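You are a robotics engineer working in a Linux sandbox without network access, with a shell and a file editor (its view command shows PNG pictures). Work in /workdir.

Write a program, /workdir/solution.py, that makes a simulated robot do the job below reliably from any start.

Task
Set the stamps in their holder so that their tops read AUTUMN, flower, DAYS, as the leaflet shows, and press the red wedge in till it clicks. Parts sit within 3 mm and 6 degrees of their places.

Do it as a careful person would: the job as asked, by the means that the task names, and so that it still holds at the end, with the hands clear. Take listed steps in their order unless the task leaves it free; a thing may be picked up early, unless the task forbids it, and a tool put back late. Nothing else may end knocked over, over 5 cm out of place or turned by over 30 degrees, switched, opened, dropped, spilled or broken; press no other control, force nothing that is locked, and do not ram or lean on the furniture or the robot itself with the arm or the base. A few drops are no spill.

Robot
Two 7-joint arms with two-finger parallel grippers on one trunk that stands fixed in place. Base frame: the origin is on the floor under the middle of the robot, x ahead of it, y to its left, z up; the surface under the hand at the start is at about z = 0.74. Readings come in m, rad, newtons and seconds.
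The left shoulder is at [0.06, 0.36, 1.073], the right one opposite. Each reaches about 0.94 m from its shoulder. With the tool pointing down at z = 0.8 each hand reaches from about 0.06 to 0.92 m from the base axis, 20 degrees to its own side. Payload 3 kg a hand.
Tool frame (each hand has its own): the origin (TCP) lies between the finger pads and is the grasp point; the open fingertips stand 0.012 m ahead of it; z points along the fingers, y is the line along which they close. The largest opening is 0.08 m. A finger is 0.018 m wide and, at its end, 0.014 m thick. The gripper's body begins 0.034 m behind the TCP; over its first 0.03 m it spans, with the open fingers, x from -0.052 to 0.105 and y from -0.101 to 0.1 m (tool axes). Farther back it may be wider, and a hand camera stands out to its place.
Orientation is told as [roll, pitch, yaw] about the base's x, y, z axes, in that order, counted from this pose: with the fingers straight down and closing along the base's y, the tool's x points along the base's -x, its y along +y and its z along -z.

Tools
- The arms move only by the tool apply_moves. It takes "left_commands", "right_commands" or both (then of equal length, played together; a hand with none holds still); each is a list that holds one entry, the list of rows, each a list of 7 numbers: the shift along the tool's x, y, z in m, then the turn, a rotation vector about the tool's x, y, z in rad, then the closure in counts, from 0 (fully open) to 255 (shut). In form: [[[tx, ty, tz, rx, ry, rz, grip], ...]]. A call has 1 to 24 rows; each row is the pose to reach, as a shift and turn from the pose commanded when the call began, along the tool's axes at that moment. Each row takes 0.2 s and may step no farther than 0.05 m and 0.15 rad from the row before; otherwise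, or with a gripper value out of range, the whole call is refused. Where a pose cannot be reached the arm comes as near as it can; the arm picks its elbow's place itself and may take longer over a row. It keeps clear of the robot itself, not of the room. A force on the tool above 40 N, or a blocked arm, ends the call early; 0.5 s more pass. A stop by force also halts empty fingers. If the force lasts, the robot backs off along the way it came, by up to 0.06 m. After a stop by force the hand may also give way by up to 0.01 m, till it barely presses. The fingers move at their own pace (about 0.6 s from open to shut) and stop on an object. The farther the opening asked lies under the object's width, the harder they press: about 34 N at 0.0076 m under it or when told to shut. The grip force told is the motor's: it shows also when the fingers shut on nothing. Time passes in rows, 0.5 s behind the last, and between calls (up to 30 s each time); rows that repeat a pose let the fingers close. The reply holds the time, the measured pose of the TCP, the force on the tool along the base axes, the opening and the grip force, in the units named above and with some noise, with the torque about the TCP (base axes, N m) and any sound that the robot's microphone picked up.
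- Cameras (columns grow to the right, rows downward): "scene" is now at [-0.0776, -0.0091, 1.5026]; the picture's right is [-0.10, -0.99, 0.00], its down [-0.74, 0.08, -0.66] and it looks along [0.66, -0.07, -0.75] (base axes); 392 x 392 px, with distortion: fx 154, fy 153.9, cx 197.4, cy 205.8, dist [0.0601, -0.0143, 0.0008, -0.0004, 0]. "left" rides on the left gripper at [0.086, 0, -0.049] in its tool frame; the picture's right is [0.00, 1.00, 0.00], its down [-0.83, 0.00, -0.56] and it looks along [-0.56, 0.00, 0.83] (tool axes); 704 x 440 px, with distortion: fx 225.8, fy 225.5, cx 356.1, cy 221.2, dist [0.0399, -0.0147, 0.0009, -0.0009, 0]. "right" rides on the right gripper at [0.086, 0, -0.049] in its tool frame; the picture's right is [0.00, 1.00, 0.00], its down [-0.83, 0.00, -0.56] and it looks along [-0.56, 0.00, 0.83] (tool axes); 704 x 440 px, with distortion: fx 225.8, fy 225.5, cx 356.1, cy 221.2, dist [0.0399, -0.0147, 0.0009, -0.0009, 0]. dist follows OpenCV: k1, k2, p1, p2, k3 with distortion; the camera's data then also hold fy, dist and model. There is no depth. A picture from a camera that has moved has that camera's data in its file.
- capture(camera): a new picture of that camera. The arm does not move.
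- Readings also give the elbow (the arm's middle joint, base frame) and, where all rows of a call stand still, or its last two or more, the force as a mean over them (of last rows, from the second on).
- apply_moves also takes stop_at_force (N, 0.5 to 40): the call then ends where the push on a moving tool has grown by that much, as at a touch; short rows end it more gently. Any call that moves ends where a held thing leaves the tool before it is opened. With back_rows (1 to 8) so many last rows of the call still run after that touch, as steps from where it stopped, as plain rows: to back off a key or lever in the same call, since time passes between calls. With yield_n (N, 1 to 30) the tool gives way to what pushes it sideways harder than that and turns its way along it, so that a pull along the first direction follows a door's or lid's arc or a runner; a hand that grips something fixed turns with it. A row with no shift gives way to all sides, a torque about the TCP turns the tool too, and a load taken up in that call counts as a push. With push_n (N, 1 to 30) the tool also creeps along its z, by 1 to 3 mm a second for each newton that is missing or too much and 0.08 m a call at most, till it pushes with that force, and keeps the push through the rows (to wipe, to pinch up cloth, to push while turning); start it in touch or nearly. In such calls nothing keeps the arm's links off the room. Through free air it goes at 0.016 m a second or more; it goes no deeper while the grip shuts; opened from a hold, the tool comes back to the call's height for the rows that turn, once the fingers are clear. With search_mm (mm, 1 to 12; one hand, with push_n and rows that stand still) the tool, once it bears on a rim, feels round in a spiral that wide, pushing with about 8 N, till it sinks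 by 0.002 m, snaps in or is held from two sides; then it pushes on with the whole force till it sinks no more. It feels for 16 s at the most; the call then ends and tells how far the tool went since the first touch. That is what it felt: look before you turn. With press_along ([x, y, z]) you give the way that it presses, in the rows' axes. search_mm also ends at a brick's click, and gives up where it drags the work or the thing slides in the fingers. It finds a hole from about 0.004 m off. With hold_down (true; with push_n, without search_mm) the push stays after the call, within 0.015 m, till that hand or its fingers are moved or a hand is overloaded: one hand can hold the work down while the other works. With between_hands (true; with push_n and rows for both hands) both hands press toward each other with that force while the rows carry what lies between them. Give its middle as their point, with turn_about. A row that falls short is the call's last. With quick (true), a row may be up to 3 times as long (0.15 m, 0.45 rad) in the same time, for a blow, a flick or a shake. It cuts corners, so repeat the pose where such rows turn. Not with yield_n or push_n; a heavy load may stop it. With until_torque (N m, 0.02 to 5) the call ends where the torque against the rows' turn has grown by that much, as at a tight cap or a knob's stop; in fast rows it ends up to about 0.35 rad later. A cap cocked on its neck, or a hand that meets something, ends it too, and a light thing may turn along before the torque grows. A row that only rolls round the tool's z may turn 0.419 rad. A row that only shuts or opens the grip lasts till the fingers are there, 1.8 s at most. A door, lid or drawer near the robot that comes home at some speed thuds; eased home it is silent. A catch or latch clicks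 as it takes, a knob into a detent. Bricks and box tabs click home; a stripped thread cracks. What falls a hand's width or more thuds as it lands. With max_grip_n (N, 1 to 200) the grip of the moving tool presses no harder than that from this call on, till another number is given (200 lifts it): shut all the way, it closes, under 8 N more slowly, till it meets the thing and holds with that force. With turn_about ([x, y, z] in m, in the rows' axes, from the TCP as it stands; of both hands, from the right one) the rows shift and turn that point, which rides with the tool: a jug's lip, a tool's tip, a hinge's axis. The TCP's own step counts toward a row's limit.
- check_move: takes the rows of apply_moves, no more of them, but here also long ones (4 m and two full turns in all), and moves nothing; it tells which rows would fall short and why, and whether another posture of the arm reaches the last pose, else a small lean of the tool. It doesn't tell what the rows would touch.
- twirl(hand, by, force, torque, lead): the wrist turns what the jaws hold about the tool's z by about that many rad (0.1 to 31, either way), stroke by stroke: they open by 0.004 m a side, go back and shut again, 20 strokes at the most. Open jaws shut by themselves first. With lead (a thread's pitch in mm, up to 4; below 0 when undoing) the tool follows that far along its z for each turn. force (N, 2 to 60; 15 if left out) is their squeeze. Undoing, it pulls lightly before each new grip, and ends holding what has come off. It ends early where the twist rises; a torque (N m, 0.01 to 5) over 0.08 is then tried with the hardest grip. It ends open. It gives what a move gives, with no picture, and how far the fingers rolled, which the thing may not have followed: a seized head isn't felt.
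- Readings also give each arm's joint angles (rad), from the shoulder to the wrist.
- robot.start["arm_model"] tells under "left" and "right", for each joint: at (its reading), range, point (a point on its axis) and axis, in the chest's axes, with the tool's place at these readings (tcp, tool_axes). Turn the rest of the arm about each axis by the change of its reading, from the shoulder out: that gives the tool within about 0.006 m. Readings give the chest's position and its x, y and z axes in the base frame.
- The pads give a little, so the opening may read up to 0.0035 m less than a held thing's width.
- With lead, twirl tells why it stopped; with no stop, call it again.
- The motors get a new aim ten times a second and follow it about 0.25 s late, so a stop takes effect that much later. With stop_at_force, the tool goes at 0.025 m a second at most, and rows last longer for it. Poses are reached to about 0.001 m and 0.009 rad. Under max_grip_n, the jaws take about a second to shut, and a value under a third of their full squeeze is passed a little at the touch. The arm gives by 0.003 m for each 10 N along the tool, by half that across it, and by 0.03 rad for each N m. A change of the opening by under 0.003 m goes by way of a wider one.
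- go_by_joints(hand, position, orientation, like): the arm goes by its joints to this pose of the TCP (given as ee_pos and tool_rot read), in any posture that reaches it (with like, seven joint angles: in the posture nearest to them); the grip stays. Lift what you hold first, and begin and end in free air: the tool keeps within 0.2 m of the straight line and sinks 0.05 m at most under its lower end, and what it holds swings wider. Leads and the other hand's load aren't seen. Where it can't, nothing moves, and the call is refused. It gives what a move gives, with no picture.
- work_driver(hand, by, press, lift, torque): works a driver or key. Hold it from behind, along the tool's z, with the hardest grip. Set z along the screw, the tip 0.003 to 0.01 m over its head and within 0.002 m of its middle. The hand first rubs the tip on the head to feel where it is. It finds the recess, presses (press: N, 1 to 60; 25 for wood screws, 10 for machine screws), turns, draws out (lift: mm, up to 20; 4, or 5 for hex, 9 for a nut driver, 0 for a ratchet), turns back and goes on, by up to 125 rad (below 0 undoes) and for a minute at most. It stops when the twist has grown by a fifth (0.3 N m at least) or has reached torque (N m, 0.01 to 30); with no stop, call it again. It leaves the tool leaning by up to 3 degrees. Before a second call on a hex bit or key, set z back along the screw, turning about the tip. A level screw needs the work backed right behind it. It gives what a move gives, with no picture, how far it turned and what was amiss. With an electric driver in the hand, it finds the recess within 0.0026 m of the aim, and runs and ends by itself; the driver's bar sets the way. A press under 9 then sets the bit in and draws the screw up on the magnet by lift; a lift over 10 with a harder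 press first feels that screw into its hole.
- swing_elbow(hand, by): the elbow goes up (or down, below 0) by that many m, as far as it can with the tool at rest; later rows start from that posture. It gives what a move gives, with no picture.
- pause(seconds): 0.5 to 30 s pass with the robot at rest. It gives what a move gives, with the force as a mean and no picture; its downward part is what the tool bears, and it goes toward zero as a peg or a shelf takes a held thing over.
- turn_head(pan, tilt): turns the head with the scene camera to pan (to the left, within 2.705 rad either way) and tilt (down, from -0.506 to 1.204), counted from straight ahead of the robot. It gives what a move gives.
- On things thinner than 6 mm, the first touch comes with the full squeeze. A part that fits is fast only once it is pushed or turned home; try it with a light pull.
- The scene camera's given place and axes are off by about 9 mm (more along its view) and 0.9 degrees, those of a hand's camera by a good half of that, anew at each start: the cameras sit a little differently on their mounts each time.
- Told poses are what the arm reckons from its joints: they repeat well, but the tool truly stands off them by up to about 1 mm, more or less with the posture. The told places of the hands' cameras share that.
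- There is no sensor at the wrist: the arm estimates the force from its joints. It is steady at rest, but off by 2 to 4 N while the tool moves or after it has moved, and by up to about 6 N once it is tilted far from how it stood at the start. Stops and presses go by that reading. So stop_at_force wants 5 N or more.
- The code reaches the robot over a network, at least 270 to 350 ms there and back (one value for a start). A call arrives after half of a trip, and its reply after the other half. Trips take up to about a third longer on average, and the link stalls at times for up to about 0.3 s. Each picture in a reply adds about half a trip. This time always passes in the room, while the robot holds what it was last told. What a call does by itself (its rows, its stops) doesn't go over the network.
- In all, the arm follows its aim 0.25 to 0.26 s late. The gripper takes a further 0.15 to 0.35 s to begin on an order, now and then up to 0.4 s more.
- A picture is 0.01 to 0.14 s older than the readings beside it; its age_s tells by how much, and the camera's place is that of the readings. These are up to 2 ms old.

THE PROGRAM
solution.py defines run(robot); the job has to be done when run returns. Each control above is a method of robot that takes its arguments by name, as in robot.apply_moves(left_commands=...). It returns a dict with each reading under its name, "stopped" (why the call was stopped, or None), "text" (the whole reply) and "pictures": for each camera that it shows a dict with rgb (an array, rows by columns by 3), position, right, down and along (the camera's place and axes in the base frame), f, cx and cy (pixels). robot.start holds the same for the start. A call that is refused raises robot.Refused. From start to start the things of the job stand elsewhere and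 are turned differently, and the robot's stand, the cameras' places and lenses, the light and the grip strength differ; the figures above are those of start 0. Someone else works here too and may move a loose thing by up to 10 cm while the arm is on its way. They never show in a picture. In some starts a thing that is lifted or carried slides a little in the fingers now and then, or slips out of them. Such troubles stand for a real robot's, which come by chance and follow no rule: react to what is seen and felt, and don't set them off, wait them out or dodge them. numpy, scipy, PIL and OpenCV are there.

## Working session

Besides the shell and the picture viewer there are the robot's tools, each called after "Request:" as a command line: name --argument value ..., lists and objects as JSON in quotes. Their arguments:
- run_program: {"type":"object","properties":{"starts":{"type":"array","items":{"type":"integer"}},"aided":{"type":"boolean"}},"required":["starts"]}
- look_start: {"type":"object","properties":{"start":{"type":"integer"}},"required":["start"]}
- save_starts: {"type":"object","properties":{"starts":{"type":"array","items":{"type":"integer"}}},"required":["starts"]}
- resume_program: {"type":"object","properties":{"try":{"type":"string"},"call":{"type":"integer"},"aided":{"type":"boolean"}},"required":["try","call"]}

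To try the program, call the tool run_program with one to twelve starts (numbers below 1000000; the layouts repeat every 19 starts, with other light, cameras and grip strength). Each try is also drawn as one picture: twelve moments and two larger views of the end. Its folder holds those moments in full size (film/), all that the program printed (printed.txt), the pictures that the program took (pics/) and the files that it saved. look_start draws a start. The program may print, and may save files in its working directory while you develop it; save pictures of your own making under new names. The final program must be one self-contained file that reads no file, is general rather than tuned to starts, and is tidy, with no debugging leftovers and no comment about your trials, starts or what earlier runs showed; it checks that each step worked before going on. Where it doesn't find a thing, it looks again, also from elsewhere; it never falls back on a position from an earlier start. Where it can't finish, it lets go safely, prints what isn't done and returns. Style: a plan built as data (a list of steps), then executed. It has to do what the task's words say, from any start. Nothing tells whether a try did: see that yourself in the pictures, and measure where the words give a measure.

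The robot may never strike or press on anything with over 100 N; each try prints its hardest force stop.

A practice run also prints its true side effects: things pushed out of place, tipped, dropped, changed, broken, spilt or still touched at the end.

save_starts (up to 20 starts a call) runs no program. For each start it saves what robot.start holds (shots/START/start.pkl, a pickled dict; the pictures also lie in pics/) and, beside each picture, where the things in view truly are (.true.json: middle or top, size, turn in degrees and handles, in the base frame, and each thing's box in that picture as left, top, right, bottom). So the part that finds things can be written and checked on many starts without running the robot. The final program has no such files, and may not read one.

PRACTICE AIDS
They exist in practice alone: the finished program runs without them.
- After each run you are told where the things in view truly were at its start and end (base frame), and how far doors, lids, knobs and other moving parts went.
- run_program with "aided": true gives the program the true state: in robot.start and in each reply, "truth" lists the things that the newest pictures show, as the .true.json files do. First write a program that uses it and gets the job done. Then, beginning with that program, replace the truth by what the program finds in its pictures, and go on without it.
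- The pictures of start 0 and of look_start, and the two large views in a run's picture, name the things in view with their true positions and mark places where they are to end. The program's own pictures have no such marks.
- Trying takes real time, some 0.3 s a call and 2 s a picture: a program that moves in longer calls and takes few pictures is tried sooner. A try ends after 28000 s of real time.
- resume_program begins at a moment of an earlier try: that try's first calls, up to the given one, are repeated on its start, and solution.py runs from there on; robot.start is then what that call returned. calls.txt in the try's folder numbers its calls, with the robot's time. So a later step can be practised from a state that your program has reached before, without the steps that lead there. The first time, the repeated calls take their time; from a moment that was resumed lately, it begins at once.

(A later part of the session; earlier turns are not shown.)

```bash
cd /workdir && cat src/b_vision.py
```

```text
# ------------------------------------------------------------------ pictures

class Camera:
    """A pinhole with distortion. `mount` corrects its told place and axes: a shift and a turn."""

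    def __init__(self, picture, mount):
        axes = np.column_stack([picture["right"], picture["down"], picture["along"]])
        self.position = picture["position"] + axes @ mount[:3]
        self.axes = axes @ Rotation.from_rotvec(mount[3:]).as_matrix()
        self.focal = np.array([picture["f"], picture.get("fy", picture["f"])])
        self.middle = np.array([picture["cx"], picture["cy"]])
        self.dist = [float(term) for term in picture.get("dist", np.zeros(5))]

    def project(self, points):
        x, y, depth = self.axes.T @ (points - self.position).reshape(-1, 3).T
        x, y = (x, y) / np.maximum(depth, 1e-4)
        r2 = np.minimum(x * x + y * y, 4.0)
        k1, k2, p1, p2, k3 = self.dist
        gain = 1 + r2 * (k1 + r2 * (k2 + r2 * k3))
        gain += 2 * (p2 * x + p1 * y)
        return np.stack([(x * gain + p2 * r2) * self.focal[0] + self.middle[0],
                         (y * gain + p1 * r2) * self.focal[1] + self.middle[1]], -1).reshape(*points.shape[:-1], 2)

    def cast(self, point, z):
        """Where the line of sight through `point` is at height z."""
        sight = point - self.position
        return self.position + sight * (z - self.position[2]) / sight[2]

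    def coarseness(self, points):
        """The length of a pixel on a level surface."""
        sight = self.position - points
        return (sight ** 2).sum(-1) / np.maximum(sight[..., 2], 1e-4) / self.focal[0]


class View(Camera):
    """A picture as maps of brightness and hue. `hidden` lists convex bodies that block the sight."""

    def __init__(self, picture, mount=np.zeros(6), hidden=()):
        super().__init__(picture, mount)
        rgb = np.asarray(picture["rgb"], np.float32)
        red, green, blue = cv2.split(cv2.GaussianBlur(rgb, (0, 0), 0.6) + 4)
        self.grey = rgb[..., 1].copy()
        self.warm, self.red = (red - blue) / (red + blue), (red - green) / (red + green)
        rows, columns = np.indices(self.grey.shape)
        self.clear = np.uint8(np.hypot(columns - self.middle[0], rows - self.middle[1]) < 1.6 * self.focal[0])
        for body in hidden:
            cv2.fillConvexPoly(self.clear, cv2.convexHull(self.project(body).astype(np.int32)), 0)
        self.clear = cv2.erode(self.clear, np.ones((5, 5), np.uint8), borderValue=0)
        self.warm -= np.median(self.warm[self.clear > 0])
        self.red -= np.median(self.red[self.clear > 0])

    def sample(self, image, points):
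        pixels = self.project(np.atleast_2d(points)).astype(np.float32)
        return cv2.remap(image, pixels.reshape(-1, pixels.shape[-2], 2), None,
                         cv2.INTER_LINEAR).reshape(points.shape[:-1])

    def sees(self, points):
        return (self.sample(self.clear, points) > 0) & ((points - self.position) @ self.axes[:, 2] > 0)

    def shows(self, point, radius, coarsest):
        """Whether a level patch is in full view, not too slanted and sharp enough."""
        sight = self.position - point
        return (self.coarseness(point) < coarsest and sight[2] > 0.4 * np.linalg.norm(sight)
                and self.sees(point + grid((-radius, 0, radius), (-radius, 0, radius), [0])).all())


def level_grid(middle, reach, step, z):
    """A square of points at height z, as an array of rows and columns."""
    ticks = np.arange(-reach, reach, step)
    x, y = np.meshgrid(middle[0] + ticks, middle[1] + ticks, indexing="ij")
    return np.stack([x, y, np.full_like(x, z)], -1)


# ------------------------------------------------------------------ reading the labels

READABLE, STILL_THERE = 0.905, 0.86     # correlations at which a label counts as read, and as seen again
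DISCORD = 0.012                         # the score lost for each millimetre by which pictures disagree


def draw_glyph(name, u, v, blur):
    """The brightness of a label at (u, v) millimetres from its middle."""
    canvas = np.zeros((320, 320), np.uint8)
    strokes = [np.round(np.array(stroke) * 10 + 160).astype(np.int32) for stroke in GLYPHS[name]]
    cv2.polylines(canvas, strokes, False, 255, 28 if name == FLOWER else 23)
    canvas[:86] = canvas[235:] = 0
    soft = cv2.GaussianBlur(canvas.astype(np.float32), (0, 0), blur * 10)
    return 255 - cv2.remap(soft, np.float32(u * 10 + 160), np.float32(v * 10 + 160), cv2.INTER_LINEAR)


def standardise(values, shades):
    """Scales rows to unit length, after taking out their mean and the slope that a shadow gives them."""
    for shade in shades:
        values = values - (values * shade).sum(-1, keepdims=True) * shade
    return unit(values)


class Labels:
    """Finds the labels of standing stamps by correlation with the glyphs."""

    def __init__(self):
        self.u, self.v = grid(np.linspace(-7.2, 7.2, 21), np.linspace(-9, 9, 27)).T
        self.shades = unit(np.array([np.ones_like(self.u), self.u, self.v]))
        self.glyphs = {name: np.vstack([draw_glyph(name, self.u[None], self.v[None], blur)
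                                        for blur in (0.35, 0.6, 0.95)]) for name in GLYPHS}
        self.yaws = np.radians(np.arange(0, 360, 10))
        u, v = self.turned(-self.yaws, *grid(range(-11, 12), range(-11, 12)).T)
        self.masks = np.float32((abs(u) < 7.3) & (abs(v) < 9.3))
        self.mask_shades = np.float32(unit(self.masks * [np.ones_like(u), u, v]))
        bank = np.array([draw_glyph(name, u, v, 0.8) for name in GLYPHS])
        self.bank = standardise(bank * self.masks, self.mask_shades).reshape(-1, 23 * 23)

    @staticmethod
    def turned(yaws, u, v):
        cos, sin = np.cos(yaws)[:, None], np.sin(yaws)[:, None]
        return cos * u - sin * v, sin * u + cos * v

    def spot(self, view, z):
        """Likely labels in one picture, taken to be at height z: (score, point, [(name, yaw), ...])."""
        plane = level_grid(view.position, 0.26, MM, z)
        usable = np.uint8(view.sees(plane) & (view.coarseness(plane) < 2.0 * MM))
        usable = cv2.erode(usable, np.ones((17, 17), np.uint8)) > 0
        grey = cv2.GaussianBlur(view.sample(view.grey, plane), (0, 0), 0.6) + 4
        ink = 1 - grey / cv2.morphologyEx(grey, cv2.MORPH_CLOSE, np.ones((7, 7), np.uint8))
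        ink = cv2.blur(ink * (ink > 0.1), (15, 15))
        likely = usable & (ink > 0.035) & (ink > 0.7 * cv2.dilate(ink, np.ones((9, 9), np.uint8)))
        cells = np.argwhere(likely[11:-11, 11:-11])
        patches = np.lib.stride_tricks.sliding_window_view(grey, (23, 23))[tuple(cells.T)].reshape(-1, 23 * 23)
        patches = patches - patches.mean(1, keepdims=True)
        spread = patches ** 2 @ self.masks.T - sum((patches @ shade.T) ** 2 for shade in self.mask_shades)
        scores = (patches @ self.bank.T).reshape(-1, len(GLYPHS), len(self.yaws)) / np.sqrt(spread + 500)[:, None]
        best, found = scores.max((1, 2)), []
        while best.size and best.max() > 0.78:
            peak = np.argmax(best)
            apart = np.linalg.norm(cells - cells[peak], axis=1)
            guesses = [(name, self.yaws[np.argmax(row)]) for name, row in zip(GLYPHS, scores[apart < 2.5].max(0))
                       if row.max() > best[peak] - 0.08]
            found.append((best[peak], plane[tuple(cells[peak] + 11)], guesses))
            best = np.where(apart < 13, 0, best)
        return found

    def cut(self, patch, poses):
        """The label's samples from a patch round it, for each pose: two shifts in millimetres and a yaw."""
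        x, y = np.array(self.turned(poses[:, 2], self.u, self.v)) + poses.T[:2, :, None]
        return cv2.remap(patch, np.float32(y / 0.4 + 50), np.float32(x / 0.4 + 50), cv2.INTER_LINEAR)

    def match(self, view, name, top, yaws):
        """Fits a glyph in one picture, from each of these yaws: rows of two shifts, a yaw and a score."""
        plane, glyph = level_grid(top, 20 * MM, 0.4 * MM, top[2]), self.glyphs[name]
        templates, patch = standardise(glyph, self.shades), np.sqrt(view.sample(view.grey, plane) + 4)

        def score(poses):
            return (standardise(self.cut(patch, poses), self.shades) @ templates.T).max(1)

        fits = np.array([np.hstack(climb(score, [0, 0, yaw], [0.8, 0.8, 0.06])) for yaw in yaws])
        grey, warm, red = (self.cut(view.sample(image, plane), fits[:1])[0]
                           for image in (view.grey, view.warm, view.red))
        paper, ink = glyph[0] > 230, glyph[0] < 50
        label_like = (warm[paper].mean() < 0.19 and grey[ink].mean() < 0.7 * grey[paper].mean()
                      and (name != FLOWER or red[ink].mean() > red[paper].mean() + 0.1))
        return fits - [0, 0, 0, 0.15 * (not label_like)]

    def fit(self, views, name, top, yaw):
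        """Refines a guess at a label in the sharpest pictures that show it: (score, stamp)."""
        views = [view for view in views if view.shows(top, 0.008, 2.0 * MM)]
        views = sorted(views, key=lambda view: view.coarseness(top))[:4]
        if not views:
            return 0.0, None
        yaws = yaw + np.array({"S": [0, np.pi], FLOWER: [0, -np.pi / 3, np.pi / 3]}.get(name, [0]))
        fits = np.array([self.match(view, name, top, yaws) for view in views])
        weights = [view.coarseness(top) ** -2 for view in views]
        means = np.average(fits, 0, weights)
        means[:, 3] -= DISCORD * np.average(np.linalg.norm((fits - means)[..., :2], axis=-1), 0, weights)
        x, y, yaw, score = means[np.argmax(means[:, 3])]
        return score, Part(name, top + [x * MM, y * MM, -HEIGHT / 2], turn(UP, yaw))

    def update(self, bench, views):
        """Brings the bench's standing stamps up to date with what the pictures show."""
        for part in [part for part in bench.row + bench.parts if part.name in GLYPHS]:
            close = [view for view in views if view.shows(part.top, 0.013, 1.3 * MM)]
            score, fitted = self.fit(close, part.name, part.top, heading(part.axes[:, 0]))
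            if score > STILL_THERE:
                part.centre, part.axes = fitted.centre, fitted.axes
            elif close:
                bench.forget(part)
        heights = HEIGHT + np.unique([TABLE_Z, *np.array(bench.fixtures())[:, 5]])
        spots = [(*spot, view) for view in views for spot in self.spot(view, BOARD_Z + HEIGHT - 0.004)]
        for _, point, guesses, view in sorted(spots, key=lambda spot: -spot[0]):
            if any(part.name in GLYPHS and part.distance(view.cast(point, part.top[2])) < 0.011
                   for part in bench.row + bench.parts):
                continue
            tops = [view.cast(point, z) for z in heights]
            fits = [self.fit(views, name, top, yaw) for top in tops
                    if np.isclose(bench.levels(top), top[2] - HEIGHT).any() for name, yaw in guesses]
            score, stamp = max(fits, key=lambda fit: fit[0], default=(0.0, None))
            if score > READABLE:
                bench.add(stamp)


def calibrate(labels, bench, pictures):
    """Finds the hand cameras' mounts from where the same labels show in several pictures."""
    top, marks, sightings = BOARD_Z + HEIGHT, [], []
    for number, (hand, picture, hidden) in enumerate(pictures):
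        view = View(picture, hidden=hidden)
        for _, point, guesses in labels.spot(view, top):
            score, stamp = max((labels.fit([view], name, point, yaw) for name, yaw in guesses),
                               key=lambda fit: fit[0])
            if score < READABLE or bench.levels(stamp.top) != [BOARD_Z]:
                continue
            same = [k for k, mark in enumerate(marks) if mark.name == stamp.name and mark.distance(point) < 0.02]
            marks += [] if same else [stamp]
            sightings.append((number, same[0] if same else len(marks) - 1, *view.project(stamp.top)))
    hands = sorted({hand for hand, _, _ in pictures})
    usual = np.array([0.004] * 3 + [0.009] * 3)
    sightings = np.array(sightings).reshape(-1, 4)

    def errors(values):
        mounts = dict(zip(hands, values[:6 * len(hands)].reshape(-1, 6) * usual))
        tops = np.array([mark.top for mark in marks]) + np.c_[values[6 * len(hands):].reshape(-1, 2) * MM,
                                                              np.zeros(len(marks))]
        misses = []
        for number, (hand, picture, _) in enumerate(pictures):
            seen = sightings[sightings[:, 0] == number]
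            misses.append(Camera(picture, mounts[hand]).project(tops[seen[:, 1].astype(int)]) - seen[:, 2:])
        return np.r_[values[:6 * len(hands)], np.vstack(misses).ravel() / 0.3]

    if len(sightings) < len(marks) + 6 * len(hands):
        return None
    values = least_squares(errors, np.zeros(6 * len(hands) + 2 * len(marks)), loss="soft_l1", f_scale=1.5).x
    return dict(zip(hands, values[:6 * len(hands)].reshape(-1, 6) * usual))


# ------------------------------------------------------------------ finding things by their outline

class Outline:
    """Rates poses of a convex body by the step in hue across its outline in the pictures."""

    def __init__(self, corners, hue, contrast, spacing):
        self.hue, self.contrast = hue, contrast
        hull, samples = ConvexHull(corners), []
        normals = hull.equations[:, :3]
        for face, side in itertools.product(range(len(normals)), range(3)):
            other = hull.neighbors[face, side]
            if other > face and normals[face] @ normals[other] < 0.9999:
                a, b = corners[np.delete(hull.simplices[face], side)]
                count = int(np.clip(np.linalg.norm(b - a) / spacing, 1, 24))
                samples += [(a + (b - a) * (k + 0.5) / count, b - a, normals[face], normals[other])
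                            for k in range(count)]
        self.points, self.edges, self.left, self.right = np.array(samples).transpose(1, 0, 2)

    def score(self, views, centres, axes, margin=0.0):
        total, count = 0.0, 1e-6
        for view in views:
            sight = self.points - (view.position - centres)[:, None] @ axes
            on_outline = (sight * self.left).sum(-1) * (sight * self.right).sum(-1) < 0
            across = np.cross(self.edges, sight)
            across *= np.sign((across * (self.left + self.right)).sum(-1, keepdims=True))
            width = np.maximum(margin, 1.3 * np.linalg.norm(sight, axis=-1, keepdims=True) / view.focal[0])
            across *= width / (np.linalg.norm(across, axis=-1, keepdims=True) + 1e-12)
            inner, outer = (centres[:, None] + (self.points + side * across) @ axes.transpose(0, 2, 1)
                            for side in (-1, 1))
            counted = on_outline & view.sees(outer)
            hue = getattr(view, self.hue)
            total += (np.tanh((view.sample(hue, inner) - view.sample(hue, outer)) / self.contrast) * counted).sum(1)
            count += counted.sum(1)
        return total / np.maximum(count, 0.2 * len(self.points))

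    def fit(self, views, part, slack=0.0, yaws=(0.0,)):
        """Shifts and turns the part on its surface, searching `slack` around: (score, fitted part)."""
        def moved(poses):
            return part.centre + poses * [1, 1, 0], turn(UP, poses[:, 2]) @ part.axes

        pose, swing = np.zeros(3), 2 * MM / part.size.max()
        if slack:
            shifts = np.linspace(-slack, slack, 5)
            poses = grid(shifts, shifts, yaws)
            pose = poses[np.argmax(self.score(views, *moved(poses), slack / 2))]
            pose, _ = climb(lambda p: self.score(views, *moved(p), 2.5 * MM), pose, [2 * MM, 2 * MM, 2 * swing], 2)
        pose, score = climb(lambda p: self.score(views, *moved(p)), pose, [0.8 * MM, 0.8 * MM, swing], 3)
        centres, axes = moved(pose[None])
        return score, Part(part.name, centres[0], axes[0])

    def fit_leaning(self, views, part, level):
        """The part as it rests on that surface with only an edge, which runs along its present y."""
        def posed(poses):
            axes = turn(UP, poses[:, 2]) @ turn([0, 1, 0], poses[:, 3]) @ part.axes
            return np.c_[part.centre[:2] + poses[:, :2], level + abs(axes[:, 2]) @ part.size / 2], axes

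        shifts = np.linspace(-0.012, 0.012, 7)
        poses = grid(shifts, shifts, np.radians(range(0, 360, 20)), np.radians([20, 45, 70]))
        pose = poses[np.argmax(self.score(views, *posed(poses), 4 * MM))]
        pose, _ = climb(lambda p: self.score(views, *posed(p), 2.5 * MM), pose, [2 * MM, 2 * MM, 0.1, 0.12], 2)
        pose, score = climb(lambda p: self.score(views, *posed(p)), pose, [0.8 * MM, 0.8 * MM, 0.05, 0.06], 3)
        centres, axes = posed(pose[None])
        return score, Part(part.name, centres[0], axes[0])


def tapered_corners(size, foot, taper):
    """The corners of a block that narrows to the size `foot` over the last `taper` of its height."""
    body = box_corners(size - UP * taper) + UP * taper / 2
    return np.vstack([body, grid((-0.5, 0.5), (-0.5, 0.5), [-0.5]) * [*foot, size[2]]])


OUTLINES = {HOLDER: Outline(box_corners(HOLDER_SIZE), "red", -0.2, 0.003),
            WEDGE: Outline(tapered_corners(WEDGE_SIZE - MM, (0.0045, 0.021), 0.010), "red", 0.45, 0.004),
            UNREAD: Outline(tapered_corners(STAMP_SIZE, (0.015, 0.019), 0.003), "warm", 0.2, 0.004)}


def spot_holder(views):
    """The long teal holder, roughly, from pictures of the whole table; None if none shows it."""
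    fits = []
    for view in views:
        plane = level_grid((0.65, 0.0), 0.65, 0.003, RIM_Z - 0.005)
        teal = np.uint8(view.sees(plane) & (view.sample(view.red, plane) < -0.09))
        count, blobs = cv2.connectedComponents(cv2.morphologyEx(teal, cv2.MORPH_CLOSE, np.ones((9, 9), np.uint8)))
        for points in (plane[blobs == k] for k in range(1, count)):
            axes = np.linalg.svd(points - points.mean(0), full_matrices=False)[2]
            extent = np.ptp(points @ axes.T, axis=0)
            if 0.18 < extent[0] < 0.33 and extent[1] < 0.08:
                along = axes[0] * -np.sign(axes[0, 1])
                guess = Part(HOLDER, np.r_[points.mean(0)[:2], RIM_Z - HOLDER_SIZE[2] / 2], turn(UP, heading(along)))
                fits.append(OUTLINES[HOLDER].fit([view], guess, 0.016, (-0.04, 0.0, 0.04)))
    score, holder = max(fits, key=lambda fit: fit[0], default=(0, None))
    return holder if score > 0.2 else None


def shift_holder(views, holder, axis, reach, step, yaws=(0.0,)):
    """Tries every shift of the holder along one of its axes, at each yaw: (score, holder at the best)."""
    shifts, yaws = grid(np.arange(-reach, reach, step), yaws).T
    centres, axes = holder.centre + np.outer(shifts, holder.axes[:, axis]), turn(UP, yaws) @ holder.axes
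    scores = OUTLINES[HOLDER].score(views, centres, axes, step)
    return scores.max(), Part(HOLDER, centres[np.argmax(scores)], axes[np.argmax(scores)])


def measure_holder(views, holder):
    """The holder in the hand cameras' pictures, by its outline and its red mark: (score, holder)."""
    holder = shift_holder(views, holder, 1, 0.05, 2 * MM, np.linspace(-0.06, 0.06, 7))[1]
    holder = OUTLINES[HOLDER].fit(views, holder)[1]
    shifts = np.outer(np.arange(-0.045, 0.045, MM), holder.axes[:, 0])
    marks = holder.top + TRIANGLE_X * holder.axes[:, 0] + shifts
    seen = np.array([view.sees(marks) for view in views])
    redness = (seen * [view.sample(view.red, marks) for view in views]).sum(0) / np.maximum(seen.sum(0), 1)
    holder = replace(holder, centre=holder.centre + shifts[np.argmax(np.convolve(redness, np.ones(5), "same"))])
    score, holder = OUTLINES[HOLDER].fit(views, shift_holder(views, holder, 0, 0.006, 0.5 * MM)[1])
    return score * (redness.max() > 0.05), holder


LYING = [turn([0, 1, 0], np.pi / 2), turn([0, 1, 0], np.pi / 2) @ turn(UP, np.pi / 2)]
EDGES_ALONG_Y = [np.eye(3), turn(UP, np.pi / 2), turn([1, 0, 0], np.pi / 2)]
END_FOR_END = turn([0, 1, 0], np.pi)


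def fit_block(bench, views, name, point):
    """The wedge, or a stamp that shows no label, near `point`, however it rests: (score, part)."""
    views = sorted((view for view in views if view.shows(point, 0.006, 3.0 * MM)),
                   key=lambda view: view.coarseness(point))[:5]
    fits = []
    for level in bench.levels(point) if views else []:
        for axes in [np.eye(3)] + LYING:
            guess = Part(name, point, axes)
            guess.centre = np.r_[point[:2], level + guess.half_height]
            fits.append(OUTLINES[name].fit(views, guess, 0.008, np.radians(range(0, 180, 20))))
        for axes in EDGES_ALONG_Y:
            score, part = OUTLINES[name].fit_leaning(views, Part(name, point, axes), level)
            fits += [(score - 0.05, part)] if part.leans and bench.could_prop(part) else []
    return max(fits, key=lambda fit: fit[0], default=(0.0, None))


def tell_ends(views, part):
    """Refits a block with its foot at the right end: the wedge's taper or a stamp's red rubber."""
    outline = OUTLINES[part.name]
    fits = [outline.fit(views, replace(part, axes=part.axes @ flip)) for flip in (np.eye(3), END_FOR_END)]
    if part.name == WEDGE:
        return max(fits, key=lambda fit: fit[0])
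    rubber_on_top, ticks = 0.0, np.linspace(-0.31, 0.31, 8)
    for view, end in itertools.product(views, (-1, 1)):
        face = part.centre + grid(ticks, ticks, [end / 2]) * part.size @ part.axes.T
        facing = max(end * part.axes[:, 2] @ unit(view.position - face.mean(0)) - 0.2, 0) * view.sees(face).all()
        # Rubber is red all over; the flower's label only in places.
        rubber_on_top += end * facing * (np.quantile(view.sample(view.red, face), 0.2) - 0.14)
    return fits[int(rubber_on_top > 0)]


def find_blocks(bench, views, name):
    """Adds to the bench the wedge, or the stamps that show no label, found by their colour."""
    outline, fits = OUTLINES[name], []
    known = np.delete(bench.blocks(), range(1 + len(HOLDER_BLOCKS)), axis=0)
    for level in (TABLE_Z, BOARD_Z, RIM_Z):
        plane = level_grid(bench.spot(0, 0, 0), 0.55, 0.003, level + 0.010)
        total, count = np.zeros((2, *plane.shape[:2]), np.float32)
        for view in views:
            seen = view.sees(plane) & (view.coarseness(plane) < 3.0 * MM)
            total += seen * np.clip(view.sample(getattr(view, outline.hue), plane) / outline.contrast, -0.5, 1.3)
            count += seen
        colour = cv2.morphologyEx(total / np.maximum(count, 1), cv2.MORPH_TOPHAT, np.ones((15, 15)))
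        colour = cv2.GaussianBlur(colour, (0, 0), 1.3)
        for point in plane[(colour > 0.4) & (colour == cv2.dilate(colour, np.ones((9, 9))))]:
            if level in bench.levels(point) and bench.clearances(point[None], 0, known).min() > 0.002:
                fits.append(fit_block(bench, views, name, point))
    for score, part in sorted(fits, key=lambda fit: -fit[0]):
        if score > 0.33 and all(part.room(other.centre) > 0.005 for other in bench.row + bench.parts):
            bench.add(part)
            if name == WEDGE:
                break
```

```bash
cd /workdir && cat src/c_arm.py src/d_plan.py
```

```text
# ------------------------------------------------------------------ the arms

SIDES = {"left": 1, "right": -1}
TOOL_DOWN = np.diag([-1.0, 1.0, -1.0])
FULL_OPENING = 0.08
TOUCH_N, WEDGE_N, PRESS_N = 7, 14, 25
OVERSHOOT = 0.014                       # how far beyond an expected touch a feeling move aims
FELL_SHORT = "the arm fell short"
CAMERA_IN_TOOL = np.array([0.086, 0.0, -0.049])
TIP_AHEAD, FINGER_HALF_WIDTH = 0.012, 0.009
UPPER_ARM, FOREARM, ARM_SPAN = 0.327, 0.393, 0.719
WRIST_BEHIND, WRIST_ASIDE, FOREARM_KINK = 0.207, 0.088, 0.21
REST_POSTURE = [-0.34, -0.63, -0.12, 2.86, -0.08, 0.92, -0.39]
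# The underside of the hand as (half its width along tool y, outline in tool x and z).
HAND_SHELL = [(0.102, [(-0.032, -0.09), (-0.028, -0.05), (-0.02, -0.034), (0.02, -0.034), (0.028, -0.05),
                       (0.032, -0.09)]),
              (0.050, [(-0.054, -0.085), (-0.054, -0.046), (-0.032, -0.046)]),
              (0.066, [(0.03, -0.07), (0.094, -0.048), (0.102, -0.054), (0.113, -0.073)])]


def shell_points():
    rows = []
    for half_width, outline in HAND_SHELL:
        for a, b in zip(outline, outline[1:]):
            for x, z in np.linspace(a, b, int(np.hypot(*np.subtract(a, b)) / 0.012) + 2):
                rows += [(x, y, z) for y in np.linspace(-half_width, half_width, int(half_width / 0.006))]
    return np.unique(np.round(rows, 4), axis=0)


SHELL_POINTS = shell_points()
FINGER_GRID = grid((-1, 1), (-FINGER_HALF_WIDTH, 0, FINGER_HALF_WIDTH), (0, 0.5, 1), np.linspace(TIP_AHEAD, -0.034, 8))


def finger_points(opening):
    """Points on one finger and then the other, in the tool's frame. They thicken toward the hand."""
    side, x, across, z = FINGER_GRID.T
    return np.column_stack([x, side * (opening / 2 + across * (0.014 + 0.26 * (TIP_AHEAD - z))), z])


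@dataclass
class Pose:
    """A pose of the TCP in which the fingers close along a level line. Tilt is about that line."""
    point: np.ndarray
    yaw: float
    tilt: float

    @property
    def axes(self):
        cy, sy, ct, st = np.cos(self.yaw), np.sin(self.yaw), np.cos(self.tilt), np.sin(self.tilt)
        return np.array([[-cy * ct, -sy, -cy * st], [-sy * ct, cy, -sy * st], [st, 0.0, -ct]])

    def shifted(self, shift):
        return replace(self, point=self.point + shift)

    def at_height(self, z):
        return replace(self, point=np.r_[self.point[:2], z])

    def toward(self, other, share):
        return Pose(self.point + share * (other.point - self.point), self.yaw + share * (other.yaw - self.yaw),
                    self.tilt + share * (other.tilt - self.tilt))

    def near(self, other, distance, angle):
        return (np.linalg.norm(other.point - self.point) < distance
                and max(abs(other.yaw - self.yaw), abs(other.tilt - self.tilt)) < angle)

    def to_base(self, points):
        return self.point + points @ self.axes.T


class Arm:
    """Moves one arm through poses given in the base frame."""

    def __init__(self, robot, name):
        self.robot, self.name, self.side = robot, name, SIDES[name]
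        self.shoulder = np.array(robot.start["chest position"]) + [0.06, 0.36 * self.side, 0.0]
        self.rest = Pose(np.array([0.35, 0.5 * self.side, 1.0]), 0.0, 0.0)
        self.load = np.zeros((0, 3))        # the corners of what it carries, in the tool's frame
        self.clicked = False
        self.read(robot.start)
        self.grip = round(255 * max(1 - self.width / FULL_OPENING, 0))
        self.aim_point, self.aim_axes, self.yaw = self.point, self.axes, 0.0
        self.yaw = self.pose.yaw

    def read(self, reply):
        self.point = np.array(reply[f"{self.name}_ee_pos"])
        self.axes = Rotation.from_euler("xyz", reply[f"{self.name}_tool_rot"]).as_matrix() @ TOOL_DOWN
        self.width = reply[f"{self.name}_width"]
        self.clicked = self.clicked or any(word in str(reply.get("heard")) for word in ("snap", "click"))

    @property
    def pose(self):
        """The pose last commanded, its yaw counted on from the one before."""
        yaw = self.yaw + wrap(heading(self.aim_axes[:, 1]) - np.pi / 2 - self.yaw)
        return Pose(self.aim_point, yaw, np.arctan2(self.aim_axes[2, 0], -self.aim_axes[2, 2]))

    @property
    def is_shut(self):
        return self.grip == 255

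    # Where the arm gets to, and what room it takes.

    def easiest_yaw(self, point):
        return heading(point - self.shoulder) - self.side * np.pi / 4

    def pose_for(self, point, yaw, tilt):
        """That pose with its yaw counted so that it lies within the last joint's range."""
        return Pose(point, self.easiest_yaw(point) + wrap(yaw - self.easiest_yaw(point)), tilt)

    def wrist(self, pose):
        """The middle of the wrist and the elbow, with the elbow up."""
        along = pose.axes[:, 2]
        wrist = behind = pose.point - WRIST_BEHIND * along
        for _ in range(2):
            span = np.linalg.norm(wrist - self.shoulder)
            out = (wrist - self.shoulder) / span
            ahead = min((span ** 2 + UPPER_ARM ** 2 - FOREARM ** 2) / (2 * span), UPPER_ARM)
            elbow = self.shoulder + ahead * out + np.sqrt(UPPER_ARM ** 2 - ahead ** 2) * (UP - out[2] * out)
            aside = behind - elbow - (behind - elbow) @ along * along
            wrist = behind - WRIST_ASIDE * aside / np.linalg.norm(aside)
        return wrist, elbow

    def span(self, pose):
        return np.linalg.norm(self.wrist(pose)[0] - self.shoulder)

    def bend(self, pose):
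        """How much more steeply the fingers point down than the forearm. Below 0 the wrist flips over."""
        forearm = np.subtract(*self.wrist(pose))
        out = unit(forearm * [1, 1, 0])
        slope = np.arctan2(-forearm[2], forearm @ out) + FOREARM_KINK
        return -pose.axes[:, 2] @ (np.sin(slope) * out + np.cos(slope) * UP)

    def strain(self, pose):
        """A cost that grows toward the arm's limits and is infinite past them."""
        span, twist = self.span(pose), abs(pose.yaw - self.easiest_yaw(pose.point))
        if span > ARM_SPAN - 0.001 or twist > 2.35 or (bend := self.bend(pose)) < 0:
            return np.inf
        excesses = (span - 0.66) / 0.04, (span - 0.71) / 0.005, (twist - 1.7) / 0.5, (0.3 - bend) / 0.2
        return sum(max(excess, 0) ** 2 for excess in excesses)

    def eased(self, pose, span, bend):
        """That pose, straightened up and drawn in as far as it takes to keep to this bend and span."""
        while abs(pose.tilt) > 0.04 and self.bend(pose) < bend:
            pose = replace(pose, tilt=pose.tilt - 0.04 * np.sign(pose.tilt))
        return pose.shifted(unit((self.shoulder - pose.point) * [1, 1, 0]) * max(self.span(pose) - span, 0))

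    def body(self, pose):
        """The hand and the wrist as balls: their middles and radii."""
        wrist, elbow = self.wrist(pose)
        points = [pose.to_base(SHELL_POINTS), pose.to_base(np.outer([-0.12, -0.17, -0.22, -0.26], UP)),
                  wrist + np.outer([0.0, 0.2, 0.4], elbow - wrist)]
        return np.vstack(points), np.repeat([0.002, 0.055, 0.075], [len(group) for group in points])

    # Moving.

    def rows(self, poses):
        rows, before = [], np.zeros(3)
        for pose in poses:
            short = Rotation.from_matrix(self.aim_axes.T @ pose.axes).as_rotvec()
            before = min(short, short - 2 * np.pi * unit(short), key=lambda way: np.linalg.norm(way - before))
            rows.append(np.r_[self.aim_axes.T @ (pose.point - self.aim_point), before])
        lead_in = np.linspace(0, 1, min(int(np.linalg.norm(rows[0][3:]) / 0.148), 4) + 2)[1:-1]
        return [[*map(float, row), self.grip] for row in [*np.outer(lead_in, rows[0]), *rows]]

    def follow(self, poses, step=0.044, **options):
        """Goes through the poses in short rows. Returns why it was stopped, or None."""
        path = []
        for a, b in zip([self.pose, *poses], poses):
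            count = max(np.linalg.norm(b.point - a.point) / step, np.hypot(b.yaw - a.yaw, b.tilt - a.tilt) / 0.135, 1)
            path += [a.toward(b, share) for share in np.linspace(0, 1, int(np.ceil(count)) + 1)[1:]]
        for first in range(0, len(path), 20):
            rows = path[first:first + 20]
            reply = self.robot.apply_moves(**{f"{self.name}_commands": [self.rows(rows)]}, **options)
            self.read(reply)
            goal = rows[-1]
            stopped = reply["stopped"] or (FELL_SHORT if any("out of reach" in key for key in reply) else None)
            # In free air the aim is drawn toward the reading; a stop makes the reading the aim.
            astray = not options and np.linalg.norm(goal.point - self.point) > 0.004
            trust = 1.0 if stopped or astray else 0.0 if options else 0.3
            self.aim_point = goal.point + trust * (self.point - goal.point)
            self.aim_axes = goal.axes @ Rotation.from_rotvec(
                trust * Rotation.from_matrix(goal.axes.T @ self.axes).as_rotvec()).as_matrix()
            self.yaw = goal.yaw
            if stopped:
                return stopped
        return None

    def move(self, *poses):
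        """A move through free air, which has to arrive."""
        stopped = self.follow(poses)
        if stopped == FELL_SHORT:
            self.unwind()
        if stopped or np.linalg.norm(self.point - poses[-1].point) > 0.012:
            raise Mishap(stopped or FELL_SHORT)

    def unwind(self):
        """Lifts the hand and goes to rest by the joints, which frees an arm that has run into their ends."""
        for _ in range(8):
            if self.point[2] < 0.97:
                self.follow([self.eased(self.pose.shifted(0.04 * UP), 0.7, -1)])
        self.read(self.robot.go_by_joints(hand=self.name, position=self.rest.point.tolist(),
                                          orientation=[0.0, 0.0, 0.0], like=REST_POSTURE))
        self.aim_point, self.aim_axes, self.yaw = self.point, self.axes, 0.0

    def feel(self, *poses, force=TOUCH_N):
        """A slow move that ends at a touch and doesn't press on. Returns whether it ended early."""
        stopped = self.follow(poses, step=0.005, stop_at_force=force)
        if np.linalg.norm(self.aim_point - self.point) > 0.002:
            self.follow([replace(self.pose, point=self.point)])
        return stopped is not None

    def set_opening(self, width):
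        grip = round(255 * (1 - width / FULL_OPENING))
        if grip != self.grip:
            self.grip = grip
            self.follow([self.pose])

    def can_follow(self, poses):
        """Asks the robot whether the arm gets through these poses from where it is."""
        reply = self.robot.check_move(**{f"{self.name}_commands": [self.rows(poses)]})
        return not any("would fall short" in key and value for key, value in reply.items())

    def picture(self):
        """A picture from the hand, with the bodies that block its sight."""
        bodies = [*np.split(finger_points(self.width), 2), self.load]
        hidden = [self.point + body @ self.axes.T for body in bodies if len(body)]
        return self.name, self.robot.capture(camera=self.name)["pictures"][self.name], hidden


# ------------------------------------------------------------------ choosing grips and ways

SKYLINE = np.array([[0, 0, 0, 9, 9, 0.80]])     # a block over everything that stands on the bench
MILD = [-30, -26, -23, -20, -10, 0, 10, 20, 23, 26, 30]     # tilts in degrees for a plain grip
STEEP = [-35, -30, 35, 40, 45, 50]              # tilts in degrees for a grip that is to tip a part up
INSERT_GAP = 0.006                              # a stamp is lowered this far from its neighbour


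@dataclass
class Transfer:
    """One pick and one put: `part` is gripped at `pick`, let go at `put` and then rests as `result`."""
    arm: Arm
    part: Part
    pick: Pose
    width: float
    opening: float
    cost: float
    put: Pose = None
    result: Part = None

    @property
    def load(self):
        return (self.part.corners - self.pick.point) @ self.pick.axes

    @property
    def slant(self):
        """The least change of tilt that brings the part level."""
        x, _, z = self.pick.axes.T @ self.part.axes[:, np.argmax(abs(self.part.axes[2]))]
        return wrap(2 * (np.arctan2(x, -z) - self.pick.tilt)) / 2

    def ending_at(self, result):
        """The same grip with the part taken to the upright place `result`."""
        motion = result.axes @ self.part.axes.T
        point = result.centre + motion @ (self.pick.point - self.part.centre)
        put = self.arm.pose_for(point, self.pick.yaw + heading(motion[:, 0]), self.pick.tilt)
        return replace(self, put=put, result=result)


def cheapest_first(options):
    """Yields transfers by their cost. Options are (least cost, function that works out the transfer)."""
    queue = [(bound, number, finish) for number, (bound, finish) in enumerate(options)]
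    heapq.heapify(queue)
    while queue and np.isfinite(queue[0][0]):
        _, number, item = heapq.heappop(queue)
        if isinstance(item, Transfer):
            yield item
        else:
            transfer = item()
            heapq.heappush(queue, (transfer.cost, number, transfer))


def finger_depth(tilt):
    """How far the fingers' lowest corner is under the TCP."""
    return TIP_AHEAD * np.cos(tilt) + FINGER_HALF_WIDTH * abs(np.sin(tilt))


class Planner:
    """Finds grips, resting places and ways that are within reach and clear of everything."""

    def __init__(self, bench, arms):
        self.bench, self.arms = bench, arms
        self.failed = []        # poses at which a try went wrong

    def risk(self, arm, pose, opening, blocks):
        """The cost of having the hand at that pose; infinite if it can't be there."""
        strain = arm.strain(pose)
        if np.isinf(strain):
            return strain
        away = np.hypot(*(blocks[:, :2] - pose.point[:2]).T) - np.hypot(*blocks[:, 3:5].T)
        blocks = blocks[away < 0.14 + 0.2 * abs(pose.tilt)]
        fingers = self.bench.clearances(pose.to_base(finger_points(opening)), 0, blocks)
        gaps = np.r_[fingers, self.bench.clearances(*arm.body(pose), blocks) * 0.7]
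        if gaps.min() < 0.0018:
            return np.inf
        repeats = sum(pose.near(other, 0.015, 0.15) for other in self.failed)
        return strain + (np.maximum(1 - gaps / 0.009, 0) ** 2).sum() * 4 + 2 * repeats

    @staticmethod
    def effort(arm, pose):
        return 0.1 * abs(pose.yaw - arm.pose.yaw) + np.linalg.norm(pose.point - arm.pose.point)

    @staticmethod
    def grip_points(part, axis, pose, tipping):
        """Where on the part the TCP may go with the hand turned as in `pose`, each with a cost."""
        if part.uprightness and not part.leans:
            shift = 0.0
            if part.uprightness == 1 and axis == 1:
                # The fingers keep off the side that comes to stand against the stamp before.
                lean = pose.axes[:, 2] @ part.axes[:, 0]
                shift = 0.001 - part.size[0] / 2 + max(FINGER_HALF_WIDTH * np.cos(pose.tilt) - TIP_AHEAD * lean,
                                                       (FINGER_HALF_WIDTH + 0.002 * lean) / np.cos(pose.tilt))
            return [(0.0, part.top - 0.002 * UP + shift * part.axes[:, 0])]
        middle = part.centre + UP * max(finger_depth(pose.tilt) + 0.003 - part.half_height, 0)
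        if tipping:
            from_the_top = pose.axes[:, 2] @ part.axes[:, 2] < 0
            return [(0.0, middle + (HEIGHT / 2 - 0.005) * part.axes[:, 2])] * int(from_the_top)
        aside = 0.005 * np.cross(UP, part.axes[:, 2]) if axis == 2 else 0.012 * part.axes[:, 2]
        return [(0.0, middle), (0.5, middle + aside), (0.5, middle - aside)]

    def grips(self, part, axes, tilts, blocks, tipping=False):
        """The ways to take a part with the fingers closing along one of these of its axes, best first."""
        found = []
        level_axes = [axis for axis in axes if abs(part.axes[2, axis]) < 0.15]
        for arm, axis, sign, tilt in itertools.product(self.arms, level_axes, (1, -1), np.radians(tilts)):
            turned = arm.pose_for(part.centre, heading(sign * part.axes[:, axis]) - np.pi / 2, tilt)
            for cost, point in self.grip_points(part, axis, turned, tipping):
                pose, width = replace(turned, point=point), part.size[axis]
                wide, narrow = width + 0.014, width + 0.007
                risk, opening = self.risk(arm, pose, wide, blocks), wide
                if risk > 0.7:
                    risk, opening = min((risk, wide), (self.risk(arm, pose, narrow, blocks) + 0.7, narrow))
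                cost += risk + self.effort(arm, pose) + (0 if tipping else (tilt / 0.45) ** 2)
                found += [Transfer(arm, part, pose, width, opening, cost)] if np.isfinite(cost) else []
        return sorted(found, key=lambda transfer: transfer.cost)

    def grip_cost(self, part, axes, blocks):
        return min((grip.cost for grip in self.grips(part, axes, MILD, blocks)), default=np.inf)

    def obstacle(self, part, place):
        """The part of the job, if any, that keeps the fingers from `part` or from its place."""
        movable = [other for other in self.bench.parts if other.name in [*ROW, WEDGE, UNREAD]]
        for target, axes, allowance in ((place, [1], 2.5), (part, [0, 1, 2], 6.0)):
            for other in sorted(movable, key=lambda other: other.distance(target.centre)):
                if other is not part and other.distance(target.centre) < 0.06:
                    cleared = self.grip_cost(target, axes, self.bench.blocks(part, other))
                    if self.grip_cost(target, axes, self.bench.blocks(part)) > cleared + allowance:
                        return other
        return None

    def with_put_cost(self, transfer, blocks):
        """Adds the cost of turning the hand and of letting go."""
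        turning = 0.1 * abs(transfer.put.yaw - transfer.pick.yaw)
        risk = self.risk(transfer.arm, transfer.put, transfer.width + 0.009, blocks)
        return replace(transfer, cost=transfer.cost + turning + risk)

    def to_place(self, part, place, blocks):
        """The transfers that take a standing part straight to its place."""
        flips = (0, np.pi) if part.name in REVERSIBLE else (0,)
        grips = [grip for flip in flips if part.stands and part.name == place.name
                 for grip in self.grips(replace(part, axes=part.axes @ turn(UP, flip)), [1], MILD, blocks)]
        return cheapest_first([(grip.cost, lambda grip=grip: self.with_put_cost(grip.ending_at(place), blocks))
                               for grip in grips])

    def free_spots(self, blocks):
        """Empty places on the board or the table before it, with a cost: best where both arms reach."""
        spots = []
        for x, y in grid(np.arange(-0.3, 0.301, 0.03), np.arange(-0.26, 0.021, 0.02)):
            point = self.bench.spot(x, y, 0)
            levels = self.bench.levels(point)
            point[2] = levels[-1]
            room = np.maximum(*block_gaps(blocks[blocks[:, 5] > point[2] + 0.001], point[None])[:2]).min()
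            inset = min(BOARD[2] - abs(x), BOARD[3] - abs(y))
            if levels in ([TABLE_Z], [BOARD_Z]) and room > 0.033 and abs(inset) > 0.02:
                far = max(np.linalg.norm((point - arm.shoulder)[:2]) for arm in self.arms)
                spots.append((8 * max(far - 0.70, 0) + 30 * max(0.06 - room, 0) + 0.5 * (inset < 0), point))
        return sorted(spots, key=lambda spot: spot[0])[:40]

    def to_free_spot(self, grips, blocks, uprightness):
        """The transfers that leave a part on a free spot, tipped over if need be to rest like that."""
        def finish(grip, point, cost, yaw, tip, lean):
            put = grip.arm.pose_for(point, yaw, grip.pick.tilt + tip - np.sign(tip) * lean)
            corners = grip.load @ put.axes.T
            put = put.shifted(-np.r_[corners.mean(0)[:2], min(corners[:, 2].min(), -finger_depth(put.tilt) - 0.003)])
            result = Part(grip.part.name, point, Pose(point, yaw, grip.pick.tilt + tip).axes
                          @ grip.pick.axes.T @ grip.part.axes)
            result.centre = point + UP * result.half_height
            return self.with_put_cost(replace(grip, put=put, result=result, cost=cost), blocks)

        options, spots = [], self.free_spots(blocks)
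        for grip in grips[:12]:
            for tip in grip.slant + np.array([0, np.pi / 2, -np.pi / 2]):
                axes = replace(grip.pick, tilt=grip.pick.tilt + tip).axes @ grip.pick.axes.T @ grip.part.axes
                if round(axes[2, 2]) != uprightness:
                    continue
                # A stamp that is let go leaning a little rights itself; the narrow wedge doesn't.
                for lean in np.radians([0, 5, 10] if abs(tip) > 1 and grip.part.name != WEDGE else [0]):
                    if not -0.8 < grip.pick.tilt + tip - np.sign(tip) * lean < 1.06:
                        continue
                    for (cost, point), yaw in itertools.product(spots, np.radians(range(0, 360, 30))):
                        given = (grip, point, grip.cost + cost + 8 * lean, yaw, tip, lean)
                        options.append((given[2] + 0.3 + (abs(tip) > 1), lambda given=given: finish(*given)))
        return cheapest_first(options)

    def forward(self, part, place, blocks):
        """The transfers that make headway: a standing part goes to the holder, any other is tipped up."""
        if part.uprightness == 1 or part.leans:
            return self.to_place(part, place, blocks)
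        return self.to_free_spot(self.grips(part, [0, 1], STEEP, blocks, True), blocks, part.uprightness + 1)

    def transfers(self, part, place):
        """What may be done next with a part, the best first. Without a `place` it is just put aside.

        Where going forward is awkward or can't be done, it is first moved to a spot from which it can.
        """
        blocks = self.bench.blocks(part)
        ranked, fair = [], 5.0
        if place:
            ranked = [(transfer.cost, transfer) for transfer in itertools.islice(self.forward(part, place, blocks), 10)]
            fair = min(self.grip_cost(place, [1], blocks), 15) + 2.5 if part.stands else fair
            yield from (transfer for cost, transfer in ranked if cost < fair)
            ranked = [(cost, transfer) for cost, transfer in ranked if cost >= fair]
        moves = self.to_free_spot(self.grips(part, [0, 1, 2], MILD, blocks), blocks, part.uprightness)
        good = 0
        for transfer in itertools.islice(moves, 0, 160, 2):
            if not place:
                onward = [0.0]
            elif part.uprightness == 1:
                onward = [then.cost for then in itertools.islice(self.to_place(transfer.result, place, blocks), 1)]
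            else:
                onward = [then.cost + 2 for then in self.grips(transfer.result, [0, 1], STEEP, blocks, True)]
            ranked.append((transfer.cost + min(onward, default=30) + 1.5, transfer))
            good += min(onward, default=30) < fair + 1
            if good == 4:
                break
        yield from (transfer for _, transfer in sorted(ranked, key=lambda entry: entry[0]))

    def route(self, arm, start, goal):
        """Up, across just high enough to clear everything, and down to `goal`."""
        span, bend = max(arm.span(start), arm.span(goal), 0.69), min(arm.bend(start), arm.bend(goal), 0.3)
        count = int(max(np.linalg.norm(goal.point - start.point) / 0.036,
                        np.hypot(goal.yaw - start.yaw, goal.tilt - start.tilt) / 0.134)) + 2
        tool = np.vstack([finger_points(arm.width), arm.load])
        for z in np.arange(0.82, 1.1, 0.008):
            a, b = (pose.at_height(max(z, pose.point[2])) for pose in (start, goal))
            across = [arm.eased(a.toward(b, share), span, bend) for share in np.linspace(0, 1, count)[1:-1]]
            if all(self.bench.clearances(*balls, SKYLINE).min() > 0.01
                   for pose in [a, *across, b] for balls in (arm.body(pose), (pose.to_base(tool), 0))):
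                rise, sink = a.point[2] - start.point[2] > 0.002, b.point[2] - goal.point[2] > 0.002
                return [a, a] * int(rise) + across + [b, b] * int(sink) + [goal]
        raise Stuck("there is no clear way for the hand")

    def confirm(self, transfer):
        """Whether the arm itself says that it gets to both ends of the transfer."""
        way = [transfer.arm.pose]
        for pose in (transfer.pick, transfer.put):
            leg = self.route(transfer.arm, way[-1], self.hover(pose))
            way += leg[::-(len(leg) // 9 + 1)][::-1] + [pose]
            if not transfer.arm.can_follow(way[1:]):
                self.failed.append(pose)
                return False
        return True

    @staticmethod
    def hover(pose):
        """The pose straight over `pose` from which the camera has a good look at the place."""
        return pose.shifted(UP * max(0.052, 0.105 - (pose.axes @ CAMERA_IN_TOOL)[2]))

    def viewpoints(self, part, bearings):
        """One arm, and for it poses that put its camera on these sides of the part, as far as it can."""
        plans = []
        for arm in self.arms:
            poses, total = [], 0.0
            for bearing in bearings:
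                options = []
                for tilt, back in itertools.product((0.0, -0.3, 0.3), (0.015, -0.025)):
                    point = np.r_[part.centre[:2] + back * np.array([np.cos(bearing), np.sin(bearing)]),
                                  0.83 + 0.1 * max(-tilt, 0)]
                    pose = arm.pose_for(point, bearing + np.pi, tilt)
                    options.append((self.risk(arm, pose, arm.width, SKYLINE) + abs(tilt) + (back < 0), pose))
                cost, pose = min(options, key=lambda option: option[0])
                poses += [pose] if cost < 5 else []
                total += min(cost, 5)
            poses.sort(key=lambda pose: pose.yaw)
            if poses:
                poses = min(poses, poses[::-1], key=lambda order: self.effort(arm, order[0]))
                plans.append((total + self.effort(arm, poses[0]), arm, poses))
        return min(plans, key=lambda plan: plan[0], default=(0, None, []))[1:]
```

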